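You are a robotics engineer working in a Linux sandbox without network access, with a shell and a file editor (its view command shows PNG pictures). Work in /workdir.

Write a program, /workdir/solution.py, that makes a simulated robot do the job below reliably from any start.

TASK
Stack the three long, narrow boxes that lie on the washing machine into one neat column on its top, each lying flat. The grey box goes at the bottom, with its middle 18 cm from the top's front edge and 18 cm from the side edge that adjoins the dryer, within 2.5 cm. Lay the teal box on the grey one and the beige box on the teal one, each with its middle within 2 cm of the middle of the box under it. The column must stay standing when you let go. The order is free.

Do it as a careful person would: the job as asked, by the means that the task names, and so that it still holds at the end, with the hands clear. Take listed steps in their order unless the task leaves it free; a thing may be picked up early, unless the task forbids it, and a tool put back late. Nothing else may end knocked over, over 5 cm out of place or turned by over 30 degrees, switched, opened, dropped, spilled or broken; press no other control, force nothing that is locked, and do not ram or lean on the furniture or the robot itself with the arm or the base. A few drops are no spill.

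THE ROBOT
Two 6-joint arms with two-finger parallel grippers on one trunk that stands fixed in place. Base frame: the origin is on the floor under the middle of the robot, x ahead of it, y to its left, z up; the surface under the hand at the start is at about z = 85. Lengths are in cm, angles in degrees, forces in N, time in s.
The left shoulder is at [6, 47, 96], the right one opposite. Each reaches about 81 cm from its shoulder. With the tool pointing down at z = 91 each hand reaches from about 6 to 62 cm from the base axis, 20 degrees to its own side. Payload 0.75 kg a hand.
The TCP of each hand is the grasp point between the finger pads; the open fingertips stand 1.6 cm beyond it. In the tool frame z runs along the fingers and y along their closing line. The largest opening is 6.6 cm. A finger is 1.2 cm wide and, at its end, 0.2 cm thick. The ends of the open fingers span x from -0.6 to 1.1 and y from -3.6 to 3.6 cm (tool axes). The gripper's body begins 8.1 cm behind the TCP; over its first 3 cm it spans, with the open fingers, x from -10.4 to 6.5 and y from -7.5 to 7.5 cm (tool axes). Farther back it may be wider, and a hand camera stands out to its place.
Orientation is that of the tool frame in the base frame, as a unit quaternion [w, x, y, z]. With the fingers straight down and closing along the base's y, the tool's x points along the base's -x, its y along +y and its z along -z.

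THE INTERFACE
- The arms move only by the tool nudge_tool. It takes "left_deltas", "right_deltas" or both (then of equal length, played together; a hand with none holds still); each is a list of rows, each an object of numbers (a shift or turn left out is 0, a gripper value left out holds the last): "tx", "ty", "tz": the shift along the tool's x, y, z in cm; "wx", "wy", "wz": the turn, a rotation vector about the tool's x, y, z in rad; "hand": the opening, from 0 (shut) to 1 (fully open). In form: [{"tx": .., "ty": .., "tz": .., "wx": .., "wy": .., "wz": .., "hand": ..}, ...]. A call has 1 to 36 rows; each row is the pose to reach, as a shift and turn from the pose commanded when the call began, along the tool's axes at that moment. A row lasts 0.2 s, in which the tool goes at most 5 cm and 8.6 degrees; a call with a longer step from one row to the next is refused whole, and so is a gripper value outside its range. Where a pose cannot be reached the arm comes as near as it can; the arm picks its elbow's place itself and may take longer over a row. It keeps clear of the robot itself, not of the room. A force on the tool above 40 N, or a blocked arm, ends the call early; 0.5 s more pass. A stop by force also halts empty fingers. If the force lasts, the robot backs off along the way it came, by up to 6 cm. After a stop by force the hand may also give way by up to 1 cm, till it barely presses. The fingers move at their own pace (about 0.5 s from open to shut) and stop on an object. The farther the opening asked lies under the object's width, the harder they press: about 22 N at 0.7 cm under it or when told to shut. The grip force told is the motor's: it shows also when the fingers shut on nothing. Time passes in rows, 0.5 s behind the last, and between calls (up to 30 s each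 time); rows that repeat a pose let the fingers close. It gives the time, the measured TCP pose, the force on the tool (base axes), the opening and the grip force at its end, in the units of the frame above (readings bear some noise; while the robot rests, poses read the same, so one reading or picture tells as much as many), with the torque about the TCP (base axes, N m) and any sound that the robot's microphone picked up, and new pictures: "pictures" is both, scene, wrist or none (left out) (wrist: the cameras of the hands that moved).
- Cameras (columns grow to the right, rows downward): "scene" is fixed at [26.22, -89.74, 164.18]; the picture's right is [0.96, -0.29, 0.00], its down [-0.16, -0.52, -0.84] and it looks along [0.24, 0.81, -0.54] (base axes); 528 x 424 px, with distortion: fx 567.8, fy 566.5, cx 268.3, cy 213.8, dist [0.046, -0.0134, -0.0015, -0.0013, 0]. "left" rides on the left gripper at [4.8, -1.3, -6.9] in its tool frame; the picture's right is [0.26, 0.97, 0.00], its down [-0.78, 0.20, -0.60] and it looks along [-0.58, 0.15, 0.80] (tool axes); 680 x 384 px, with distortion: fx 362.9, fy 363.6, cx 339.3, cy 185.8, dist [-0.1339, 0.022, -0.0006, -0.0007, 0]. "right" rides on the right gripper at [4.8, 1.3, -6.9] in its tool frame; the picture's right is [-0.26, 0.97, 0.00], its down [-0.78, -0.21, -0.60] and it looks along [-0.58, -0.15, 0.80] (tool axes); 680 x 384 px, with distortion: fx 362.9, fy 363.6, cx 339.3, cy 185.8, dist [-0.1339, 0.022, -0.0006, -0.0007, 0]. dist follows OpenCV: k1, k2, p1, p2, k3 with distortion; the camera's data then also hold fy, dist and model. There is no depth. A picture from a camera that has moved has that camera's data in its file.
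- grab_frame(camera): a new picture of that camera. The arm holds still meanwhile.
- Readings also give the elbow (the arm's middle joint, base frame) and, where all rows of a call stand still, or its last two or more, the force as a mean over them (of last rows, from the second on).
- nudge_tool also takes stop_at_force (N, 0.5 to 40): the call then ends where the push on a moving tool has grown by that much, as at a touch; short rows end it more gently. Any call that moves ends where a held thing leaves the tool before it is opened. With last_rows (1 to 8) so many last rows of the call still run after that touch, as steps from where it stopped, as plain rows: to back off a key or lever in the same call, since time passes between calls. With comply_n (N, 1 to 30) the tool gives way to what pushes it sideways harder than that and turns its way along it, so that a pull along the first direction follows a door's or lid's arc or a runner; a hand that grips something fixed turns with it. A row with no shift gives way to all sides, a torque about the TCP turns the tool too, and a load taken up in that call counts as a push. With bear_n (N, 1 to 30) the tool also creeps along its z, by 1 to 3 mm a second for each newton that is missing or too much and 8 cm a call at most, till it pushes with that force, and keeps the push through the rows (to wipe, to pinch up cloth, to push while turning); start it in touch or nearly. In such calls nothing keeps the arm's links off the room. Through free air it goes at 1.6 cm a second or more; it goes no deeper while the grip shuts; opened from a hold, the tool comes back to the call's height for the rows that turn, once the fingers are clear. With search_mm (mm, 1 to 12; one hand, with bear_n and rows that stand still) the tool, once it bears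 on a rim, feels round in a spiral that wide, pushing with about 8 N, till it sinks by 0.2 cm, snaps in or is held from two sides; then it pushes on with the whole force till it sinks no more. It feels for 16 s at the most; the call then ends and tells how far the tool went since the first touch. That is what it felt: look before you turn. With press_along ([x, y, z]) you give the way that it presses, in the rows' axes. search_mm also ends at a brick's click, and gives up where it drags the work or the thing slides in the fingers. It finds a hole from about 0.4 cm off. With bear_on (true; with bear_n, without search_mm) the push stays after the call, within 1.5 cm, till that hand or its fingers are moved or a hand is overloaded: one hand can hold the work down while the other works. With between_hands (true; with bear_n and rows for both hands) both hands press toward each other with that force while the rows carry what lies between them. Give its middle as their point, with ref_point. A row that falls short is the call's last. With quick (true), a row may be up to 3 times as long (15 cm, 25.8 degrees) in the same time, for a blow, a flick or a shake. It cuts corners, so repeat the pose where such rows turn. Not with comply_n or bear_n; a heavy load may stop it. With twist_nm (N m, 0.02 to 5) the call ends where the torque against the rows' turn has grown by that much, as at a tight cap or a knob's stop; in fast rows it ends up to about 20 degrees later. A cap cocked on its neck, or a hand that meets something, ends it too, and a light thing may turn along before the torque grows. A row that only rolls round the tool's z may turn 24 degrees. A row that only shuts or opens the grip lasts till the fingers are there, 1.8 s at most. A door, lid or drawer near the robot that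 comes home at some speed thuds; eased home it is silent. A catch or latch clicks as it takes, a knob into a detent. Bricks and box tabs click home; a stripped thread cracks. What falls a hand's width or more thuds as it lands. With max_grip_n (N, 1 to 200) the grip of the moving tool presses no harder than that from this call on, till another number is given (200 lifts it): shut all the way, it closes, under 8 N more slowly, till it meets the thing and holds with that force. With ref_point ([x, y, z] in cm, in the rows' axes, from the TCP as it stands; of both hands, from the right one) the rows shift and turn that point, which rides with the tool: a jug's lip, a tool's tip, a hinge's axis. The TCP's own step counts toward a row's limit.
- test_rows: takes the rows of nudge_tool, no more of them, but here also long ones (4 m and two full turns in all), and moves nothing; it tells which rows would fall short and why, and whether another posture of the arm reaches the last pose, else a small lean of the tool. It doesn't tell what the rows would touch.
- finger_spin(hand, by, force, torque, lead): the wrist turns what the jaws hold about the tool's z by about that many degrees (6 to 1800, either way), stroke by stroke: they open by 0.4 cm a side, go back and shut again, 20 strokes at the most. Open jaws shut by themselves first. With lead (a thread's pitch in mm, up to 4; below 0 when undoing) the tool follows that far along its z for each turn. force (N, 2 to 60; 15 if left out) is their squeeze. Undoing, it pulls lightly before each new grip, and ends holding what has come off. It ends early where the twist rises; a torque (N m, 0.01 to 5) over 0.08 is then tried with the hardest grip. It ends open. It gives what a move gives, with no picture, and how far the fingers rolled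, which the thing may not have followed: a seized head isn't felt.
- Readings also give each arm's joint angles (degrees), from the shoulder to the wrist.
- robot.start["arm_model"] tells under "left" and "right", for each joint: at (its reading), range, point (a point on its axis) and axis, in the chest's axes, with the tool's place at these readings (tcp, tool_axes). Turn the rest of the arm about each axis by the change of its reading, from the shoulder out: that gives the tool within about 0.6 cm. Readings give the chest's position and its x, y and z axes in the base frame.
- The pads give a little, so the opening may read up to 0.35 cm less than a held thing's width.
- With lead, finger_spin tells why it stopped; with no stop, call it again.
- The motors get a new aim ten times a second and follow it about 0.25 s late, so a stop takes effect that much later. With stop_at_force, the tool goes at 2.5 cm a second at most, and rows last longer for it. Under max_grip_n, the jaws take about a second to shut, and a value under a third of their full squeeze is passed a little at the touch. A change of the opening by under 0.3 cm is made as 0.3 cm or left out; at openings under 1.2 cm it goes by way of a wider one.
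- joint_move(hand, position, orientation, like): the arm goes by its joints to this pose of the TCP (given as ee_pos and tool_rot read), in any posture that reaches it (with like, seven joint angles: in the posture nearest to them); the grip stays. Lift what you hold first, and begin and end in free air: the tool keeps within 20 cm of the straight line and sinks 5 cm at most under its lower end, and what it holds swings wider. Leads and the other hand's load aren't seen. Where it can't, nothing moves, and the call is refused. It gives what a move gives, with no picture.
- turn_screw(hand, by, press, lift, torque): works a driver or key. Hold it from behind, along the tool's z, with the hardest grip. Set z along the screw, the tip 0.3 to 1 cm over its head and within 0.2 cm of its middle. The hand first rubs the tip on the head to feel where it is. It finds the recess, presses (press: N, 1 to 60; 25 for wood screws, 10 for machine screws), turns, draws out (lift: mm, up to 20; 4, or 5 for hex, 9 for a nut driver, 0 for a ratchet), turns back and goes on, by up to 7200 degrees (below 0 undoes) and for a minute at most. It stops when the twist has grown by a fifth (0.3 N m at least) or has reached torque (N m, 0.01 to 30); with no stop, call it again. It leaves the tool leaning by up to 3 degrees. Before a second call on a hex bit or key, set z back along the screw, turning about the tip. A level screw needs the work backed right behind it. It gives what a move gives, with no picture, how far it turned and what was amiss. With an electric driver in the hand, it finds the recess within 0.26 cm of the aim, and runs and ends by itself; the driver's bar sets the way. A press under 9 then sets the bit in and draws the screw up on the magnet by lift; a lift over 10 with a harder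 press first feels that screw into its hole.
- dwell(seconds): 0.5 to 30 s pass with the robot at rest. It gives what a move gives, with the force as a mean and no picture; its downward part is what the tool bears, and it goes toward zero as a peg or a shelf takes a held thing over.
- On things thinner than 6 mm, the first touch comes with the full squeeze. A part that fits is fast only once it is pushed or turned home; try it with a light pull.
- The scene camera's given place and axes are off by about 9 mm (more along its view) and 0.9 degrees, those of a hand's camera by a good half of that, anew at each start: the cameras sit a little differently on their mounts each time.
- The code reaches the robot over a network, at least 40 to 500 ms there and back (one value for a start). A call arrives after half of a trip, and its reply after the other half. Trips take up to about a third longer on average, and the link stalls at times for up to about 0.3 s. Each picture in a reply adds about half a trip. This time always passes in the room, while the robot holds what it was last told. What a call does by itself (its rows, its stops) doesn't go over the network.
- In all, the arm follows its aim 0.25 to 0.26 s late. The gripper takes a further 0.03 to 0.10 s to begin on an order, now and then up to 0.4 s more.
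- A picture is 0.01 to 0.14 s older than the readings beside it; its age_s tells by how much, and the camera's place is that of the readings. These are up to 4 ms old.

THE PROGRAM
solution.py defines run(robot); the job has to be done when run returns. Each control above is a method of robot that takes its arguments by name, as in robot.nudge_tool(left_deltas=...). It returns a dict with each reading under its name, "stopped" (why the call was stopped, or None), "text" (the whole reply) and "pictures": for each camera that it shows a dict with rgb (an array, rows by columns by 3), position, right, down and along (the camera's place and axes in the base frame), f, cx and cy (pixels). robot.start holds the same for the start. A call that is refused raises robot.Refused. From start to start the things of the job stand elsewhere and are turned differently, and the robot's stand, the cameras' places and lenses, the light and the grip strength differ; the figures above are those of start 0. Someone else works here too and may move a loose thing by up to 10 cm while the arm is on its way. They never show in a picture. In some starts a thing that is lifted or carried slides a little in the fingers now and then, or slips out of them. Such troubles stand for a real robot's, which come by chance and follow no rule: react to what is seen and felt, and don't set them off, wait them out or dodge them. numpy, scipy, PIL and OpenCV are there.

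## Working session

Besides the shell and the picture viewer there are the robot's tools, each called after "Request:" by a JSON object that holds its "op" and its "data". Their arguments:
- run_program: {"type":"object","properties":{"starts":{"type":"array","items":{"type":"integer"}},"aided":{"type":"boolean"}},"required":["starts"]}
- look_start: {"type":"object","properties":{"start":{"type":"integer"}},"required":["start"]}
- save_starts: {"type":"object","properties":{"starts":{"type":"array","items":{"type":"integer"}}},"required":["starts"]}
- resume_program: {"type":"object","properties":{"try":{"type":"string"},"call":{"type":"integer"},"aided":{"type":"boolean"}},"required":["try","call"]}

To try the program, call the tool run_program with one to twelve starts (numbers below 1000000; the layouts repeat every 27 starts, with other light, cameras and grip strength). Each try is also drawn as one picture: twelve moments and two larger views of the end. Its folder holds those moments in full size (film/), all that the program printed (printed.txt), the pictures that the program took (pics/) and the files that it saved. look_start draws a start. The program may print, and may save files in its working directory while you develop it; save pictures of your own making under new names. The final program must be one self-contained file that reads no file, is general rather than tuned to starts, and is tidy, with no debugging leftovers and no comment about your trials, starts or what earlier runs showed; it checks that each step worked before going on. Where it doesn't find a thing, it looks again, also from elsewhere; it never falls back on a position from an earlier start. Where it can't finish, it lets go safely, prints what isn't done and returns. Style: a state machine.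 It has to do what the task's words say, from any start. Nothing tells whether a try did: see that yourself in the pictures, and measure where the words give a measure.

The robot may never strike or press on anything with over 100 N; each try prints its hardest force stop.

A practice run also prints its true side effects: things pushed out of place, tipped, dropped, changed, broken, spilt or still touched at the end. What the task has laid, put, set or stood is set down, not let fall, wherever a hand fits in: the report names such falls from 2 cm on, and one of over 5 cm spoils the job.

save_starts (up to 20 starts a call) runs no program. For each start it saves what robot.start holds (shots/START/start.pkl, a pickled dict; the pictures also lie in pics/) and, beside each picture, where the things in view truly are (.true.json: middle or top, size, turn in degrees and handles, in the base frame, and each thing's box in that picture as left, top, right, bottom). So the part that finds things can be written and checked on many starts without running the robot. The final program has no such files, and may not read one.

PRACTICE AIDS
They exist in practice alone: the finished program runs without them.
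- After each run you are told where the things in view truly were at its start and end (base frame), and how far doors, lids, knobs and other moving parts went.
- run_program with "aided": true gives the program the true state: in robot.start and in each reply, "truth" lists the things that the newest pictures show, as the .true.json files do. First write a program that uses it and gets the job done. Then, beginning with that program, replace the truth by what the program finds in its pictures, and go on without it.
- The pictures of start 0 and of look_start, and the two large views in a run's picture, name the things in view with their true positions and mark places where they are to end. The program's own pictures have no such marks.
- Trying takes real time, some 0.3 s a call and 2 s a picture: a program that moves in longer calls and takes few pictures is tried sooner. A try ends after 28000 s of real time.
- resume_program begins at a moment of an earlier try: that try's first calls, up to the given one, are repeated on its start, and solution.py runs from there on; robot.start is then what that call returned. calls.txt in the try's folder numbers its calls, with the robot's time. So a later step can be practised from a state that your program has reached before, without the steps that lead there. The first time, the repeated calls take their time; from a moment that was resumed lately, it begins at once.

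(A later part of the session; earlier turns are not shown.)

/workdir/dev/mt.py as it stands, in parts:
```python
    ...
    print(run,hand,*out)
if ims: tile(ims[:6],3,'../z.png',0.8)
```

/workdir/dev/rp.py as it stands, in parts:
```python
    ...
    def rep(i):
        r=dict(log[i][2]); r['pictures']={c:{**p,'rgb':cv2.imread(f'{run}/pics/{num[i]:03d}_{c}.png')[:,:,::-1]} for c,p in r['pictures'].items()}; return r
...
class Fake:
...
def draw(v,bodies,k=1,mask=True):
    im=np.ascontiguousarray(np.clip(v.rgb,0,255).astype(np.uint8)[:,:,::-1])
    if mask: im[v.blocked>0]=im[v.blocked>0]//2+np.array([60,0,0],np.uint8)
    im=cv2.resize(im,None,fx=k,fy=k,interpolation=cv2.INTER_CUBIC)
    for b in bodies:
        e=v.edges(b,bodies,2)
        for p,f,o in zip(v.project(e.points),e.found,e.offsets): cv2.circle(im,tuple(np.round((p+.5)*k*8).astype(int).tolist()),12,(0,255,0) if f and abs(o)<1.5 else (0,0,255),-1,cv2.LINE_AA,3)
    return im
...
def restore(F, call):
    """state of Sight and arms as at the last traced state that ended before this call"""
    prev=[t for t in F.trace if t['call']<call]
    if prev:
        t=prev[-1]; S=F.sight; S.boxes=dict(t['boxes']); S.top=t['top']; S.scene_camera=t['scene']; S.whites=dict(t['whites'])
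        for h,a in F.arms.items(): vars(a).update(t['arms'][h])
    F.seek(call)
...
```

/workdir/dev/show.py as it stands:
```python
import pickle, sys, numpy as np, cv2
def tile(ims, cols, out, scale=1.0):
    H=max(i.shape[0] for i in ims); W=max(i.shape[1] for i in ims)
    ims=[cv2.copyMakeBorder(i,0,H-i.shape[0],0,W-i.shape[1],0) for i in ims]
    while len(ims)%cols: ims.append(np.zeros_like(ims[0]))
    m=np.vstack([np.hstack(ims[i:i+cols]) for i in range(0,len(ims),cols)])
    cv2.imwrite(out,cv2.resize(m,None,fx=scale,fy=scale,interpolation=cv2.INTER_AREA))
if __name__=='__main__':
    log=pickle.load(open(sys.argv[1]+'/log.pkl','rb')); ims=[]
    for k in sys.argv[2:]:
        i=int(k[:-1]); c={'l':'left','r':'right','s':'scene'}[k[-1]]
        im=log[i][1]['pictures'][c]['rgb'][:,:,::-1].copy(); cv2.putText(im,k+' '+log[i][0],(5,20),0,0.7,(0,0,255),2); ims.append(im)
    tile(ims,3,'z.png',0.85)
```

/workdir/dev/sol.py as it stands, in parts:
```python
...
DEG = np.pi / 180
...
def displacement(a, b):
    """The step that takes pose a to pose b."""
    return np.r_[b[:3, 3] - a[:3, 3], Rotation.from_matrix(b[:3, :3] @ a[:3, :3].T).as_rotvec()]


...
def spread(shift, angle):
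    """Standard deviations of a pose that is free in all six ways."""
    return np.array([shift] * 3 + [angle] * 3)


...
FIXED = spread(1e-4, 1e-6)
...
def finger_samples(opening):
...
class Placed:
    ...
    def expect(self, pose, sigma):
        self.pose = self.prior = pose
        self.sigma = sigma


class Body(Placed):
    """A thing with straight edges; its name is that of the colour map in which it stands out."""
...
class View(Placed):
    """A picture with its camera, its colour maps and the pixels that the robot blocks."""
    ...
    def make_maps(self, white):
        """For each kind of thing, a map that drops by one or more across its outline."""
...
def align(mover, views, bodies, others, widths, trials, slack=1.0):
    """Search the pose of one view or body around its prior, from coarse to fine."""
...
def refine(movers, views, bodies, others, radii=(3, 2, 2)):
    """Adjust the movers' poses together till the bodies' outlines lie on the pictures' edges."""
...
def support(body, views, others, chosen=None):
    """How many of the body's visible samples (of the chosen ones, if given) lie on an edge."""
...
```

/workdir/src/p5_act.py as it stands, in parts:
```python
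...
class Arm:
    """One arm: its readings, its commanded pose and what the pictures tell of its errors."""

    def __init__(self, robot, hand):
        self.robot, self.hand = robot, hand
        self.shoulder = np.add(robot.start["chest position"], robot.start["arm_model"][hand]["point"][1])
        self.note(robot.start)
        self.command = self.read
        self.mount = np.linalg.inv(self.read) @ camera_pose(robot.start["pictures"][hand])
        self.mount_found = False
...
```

View /workdir/z.png

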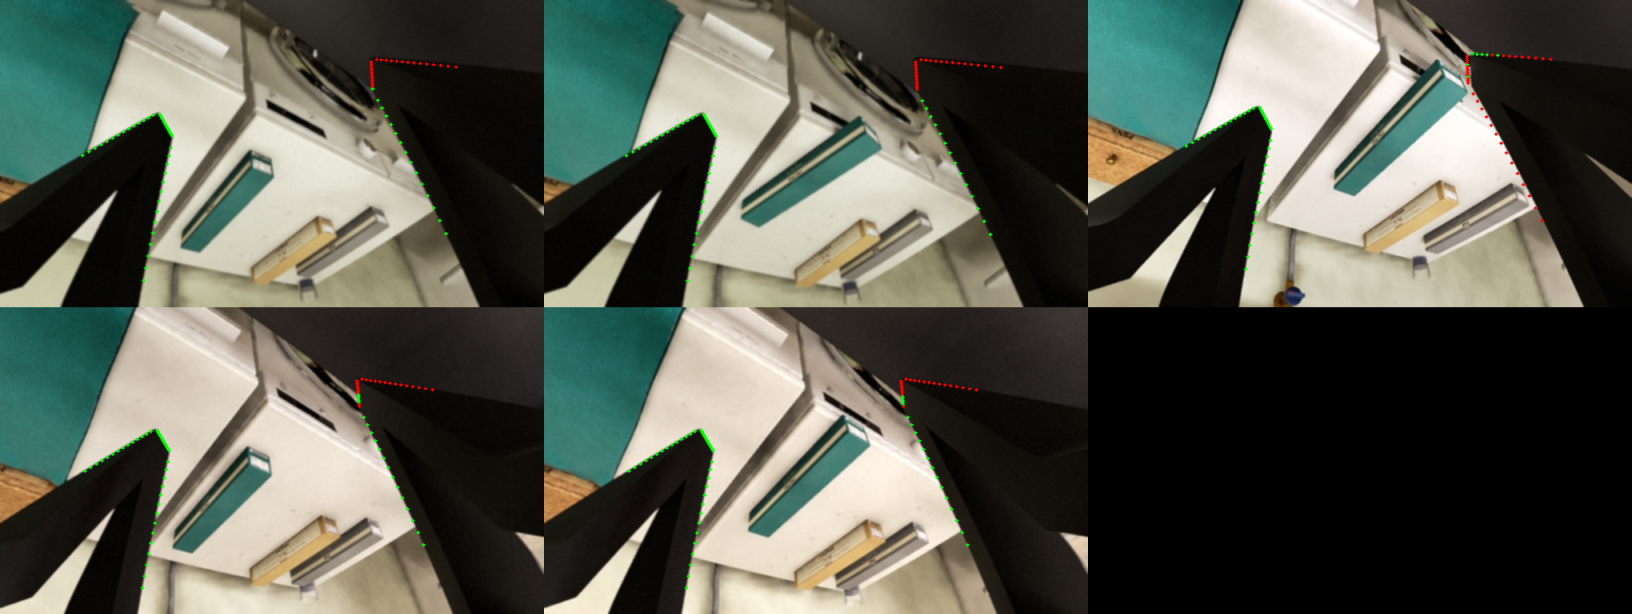

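```bash
cd /workdir/dev; python3 - <<'EOF'
from rp import *
F=Fake('../runs/010_start5'); restore(F,7); print(F.sight.whites, F.arms['right'].opening)
v=View('right',F.rep(9)['pictures']['right']); v.make_maps(F.sight.whites['right']); arm=F.arms['right']
f=Body('fingers',finger_samples(arm.opening),np.eye(4),FIXED); v.expect(arm.mount,spread(0.45,0.3*DEG))
align(v,[v],[f],[],(16,12,10,8,6,4,3,2),400); refine([v],[v],[f],[]); print(support(f,[v],[]), displacement(arm.mount,v.pose))
cv2.imwrite('../z.png',np.hstack([draw(v,[f]),cv2.cvtColor(np.clip(v.maps['fingers']*60,0,255).astype(np.uint8),cv2.COLOR_GRAY2BGR)]))
print(F.log[7][2].keys())
EOF
cat ../src/p5_act.py | sed -n 95,260p
```

```text
{'scene': array([194.78467, 195.85379, 188.89607], dtype=float32), 'left': array([254.10825, 249.03436, 228.11533], dtype=float32), 'right': array([221.6984 , 218.94504, 202.52936], dtype=float32)} 6.6
Support(found=55, visible=84) [-3.67564085e-01  1.15510161e-02  1.69700563e-01  1.85911649e-03
  1.28758106e-03  8.08552651e-05]
dict_keys(['stopped', 'text', 'taken', 'truth', 'pictures'])
        """Bring the readings to so far over the goal, allowing for how they now differ from the command."""
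        lacking = displacement(self.read, raised(self.shoulder, goal, height))
        end = within_reach(self.shoulder, displaced(self.command, lacking))
        self.follow(through([self.command, end], 1.2), rest=1)

    def rise(self, height, rest=1):
        end = within_reach(self.shoulder, shifted(self.command, height * UP))
        self.follow(through([self.command, end], 0.6), rest=rest)

    def grip(self):
        self.follow([self.command], opening=0.0, rest=5)

    def let_go(self):
        self.follow([self.command], opening=1.0, rest=3)


# --------------------------------------------------------------------------- the job

def viewpoint(x, y, z, pitch, yaw):
    return frame(turn(yaw * DEG * UP) @ turn([0.0, -pitch * DEG, 0.0]) @ FINGERS_DOWN, (x, y, z))


VIEWPOINTS = ({"left": viewpoint(16, 21, 120, 22, -36), "right": viewpoint(14, -25, 118, 8, 50)},
              {"left": viewpoint(26, 36, 120, 8, -40), "right": viewpoint(22, -10, 120, 14, 20)},
              {"left": viewpoint(24, 14, 118, 4, -10), "right": viewpoint(28, -36, 118, 4, 62)})
MAX_MOVES = 24


class State(Enum):
    SURVEY = auto()
    PLAN = auto()
    APPROACH = auto()
    GRASP = auto()
    CARRY = auto()
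    AIM = auto()
    LOWER = auto()
    RELEASE = auto()
    END = auto()


class Job:
    """The state machine: each state does its step, checks it and names the next state."""

    def __init__(self, robot):
        self.arms = {hand: Arm(robot, hand) for hand in ("left", "right")}
        self.sight = Sight(robot, self.arms)
        self.steps = {State.SURVEY: self.survey, State.PLAN: self.plan, State.APPROACH: self.approach,
                      State.GRASP: self.grasp, State.CARRY: self.carry, State.AIM: self.aim,
                      State.LOWER: self.lower, State.RELEASE: self.release}
        self.moves = 0
        self.placings = dict.fromkeys(ORDER, 0)
        self.move = self.arm = self.hold = self.goal = None

    def run(self):
        state = State.SURVEY
        while state is not State.END:
            state = self.steps[state]()

    def safe_height(self):
        """The height of the TCP at which an empty hand clears every box."""
        highest = max((pose[2, 3] for pose in self.sight.boxes.values()), default=level_z(len(ORDER)))
        return highest + BOX_HALF[2] + 9.0

    def park(self, arm, pose):
        if np.linalg.norm(displacement(arm.command, pose)) > 1.0:
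            arm.travel(pose, self.safe_height())

    def place_for(self, level):
        return shifted(self.sight.boxes[ORDER[level - 1]], BOX_HEIGHT * UP) if level else goal_on(self.sight.top)

    def count_built(self):
        """How many boxes are in place.  One that is easy to move again must be well within its tolerance."""
        for level, name in enumerate(ORDER):
            pose, place = self.sight.boxes[name], self.place_for(level)
            settled = self.placings[name] >= 3 or self.sight.is_covered(name)
            if (level_of(pose) != level or offset_between(pose, place) > TOLERANCE[level] - (0.3 if settled else 0.9)
                    or level and skew_between(pose, place) > (8 if settled else 4) * DEG):
                return level
        return len(ORDER)

    def give_up(self, reason, built):
        print(f"Not done: {reason}; not known to be in place: {', '.join(ORDER[built:])}.")
        for hand, arm in self.arms.items():
            self.park(arm, VIEWPOINTS[0][hand])
        return State.END

    def survey(self):
        for poses in VIEWPOINTS:
            for hand, arm in self.arms.items():
                self.park(arm, poses[hand])
            if self.sight.observe():
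                return State.PLAN
        return self.give_up("the machine's top or a box is not to be seen", 0)

    def plan(self):
        built = self.count_built()
        if built == len(ORDER):
            print("Done:", ", ".join(f"{name} {offset_between(self.sight.boxes[name], self.place_for(level)):.1f} cm"
                                     for level, name in enumerate(ORDER)), "off.")
            return State.END
        self.moves += 1
        if self.moves > MAX_MOVES:
            return self.give_up("too many attempts", built)
        shoulders = {hand: arm.true_shoulder for hand, arm in self.arms.items()}
        self.move = Planner(shoulders, self.sight.top, dict(self.sight.boxes), built).next_move()
        if self.move is None:
            return self.give_up("no arm can bring the next box", built)
        self.arm = self.arms[self.move.hand]
        return State.APPROACH

    def approach(self):
        """Hover over the box and look again: it, or another one, may have been moved meanwhile."""
        for hand, arm in self.arms.items():
            if arm is not self.arm:
                self.park(arm, VIEWPOINTS[0][hand])
        planned = dict(self.sight.boxes)
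        goal = self.arm.as_read(self.move.source @ self.move.grasp)
        hover = raised(self.arm.shoulder, goal, finger_depth(self.move.grasp) + 3.0)
        if not self.arm.travel(hover, self.safe_height() + 2.0) or not self.sight.observe([self.move.name]):
            return State.SURVEY
        if any(np.abs(displacement(pose, self.sight.boxes[name]) / spread(1.0, 3 * DEG)).max() > 1
               for name, pose in planned.items()):
            print("A box is no longer where it was.")
            return State.PLAN
        return State.GRASP

    def grasp(self):
        arm, pose = self.arm, self.sight.boxes[self.move.name]
        goal = arm.as_read(pose @ self.move.grasp)
        depth = finger_depth(self.move.grasp)
        for height in (depth + 1.2, depth + 0.1, depth - 1.3, 0.0, 0.0, 0.0):
            if arm.trail > DRAG + 0.7 or arm.read[2, 3] < goal[2, 3] + 0.4:
                break
            arm.steer(goal, height)
        along, across, height = to_local(pose, self.arm.tool[:3, 3]) - self.move.grasp[:3, 3]
        if abs(along) > 1.2 or abs(across) > 0.9 or height > 0.8:
            print(f"The fingers did not get around the {self.move.name} box.")
            return State.SURVEY
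        self.arm.grip()
        if not self.arm.holds_box:
            print(f"The {self.move.name} box is not in the grip.")
            return State.RELEASE
        self.hold = np.linalg.inv(self.arm.read) @ self.arm.tool @ np.linalg.inv(self.move.grasp)
        return State.CARRY

    def carry(self):
        arm, move = self.arm, self.move
        self.goal = move.target @ np.linalg.inv(self.hold)
        for _ in range(3):
            if move.lifted:
                path = carry_route(arm.shoulder, arm.command, raised(arm.shoulder, self.goal, CLEARANCE), self.hold,
                                   without(self.sight.boxes, move.name))
            else:
                path = route(arm.shoulder, arm.command, shifted(self.goal, 0.5 * UP), self.goal[2, 3] + SAG)
            arrived = arm.follow(path)
            if not arm.holds_box:
                print(f"The {move.name} box slipped out of the fingers.")
                return State.RELEASE
            if arrived:
                break
        return State.AIM

    def aim(self):
        """See how the box sits in the fingers now, and where the hand must go to set it on its target."""
        arm, move = self.arm, self.move
        seen = self.sight.find_held(move.name, arm.read @ self.hold, move.hand) if move.lifted else None
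```

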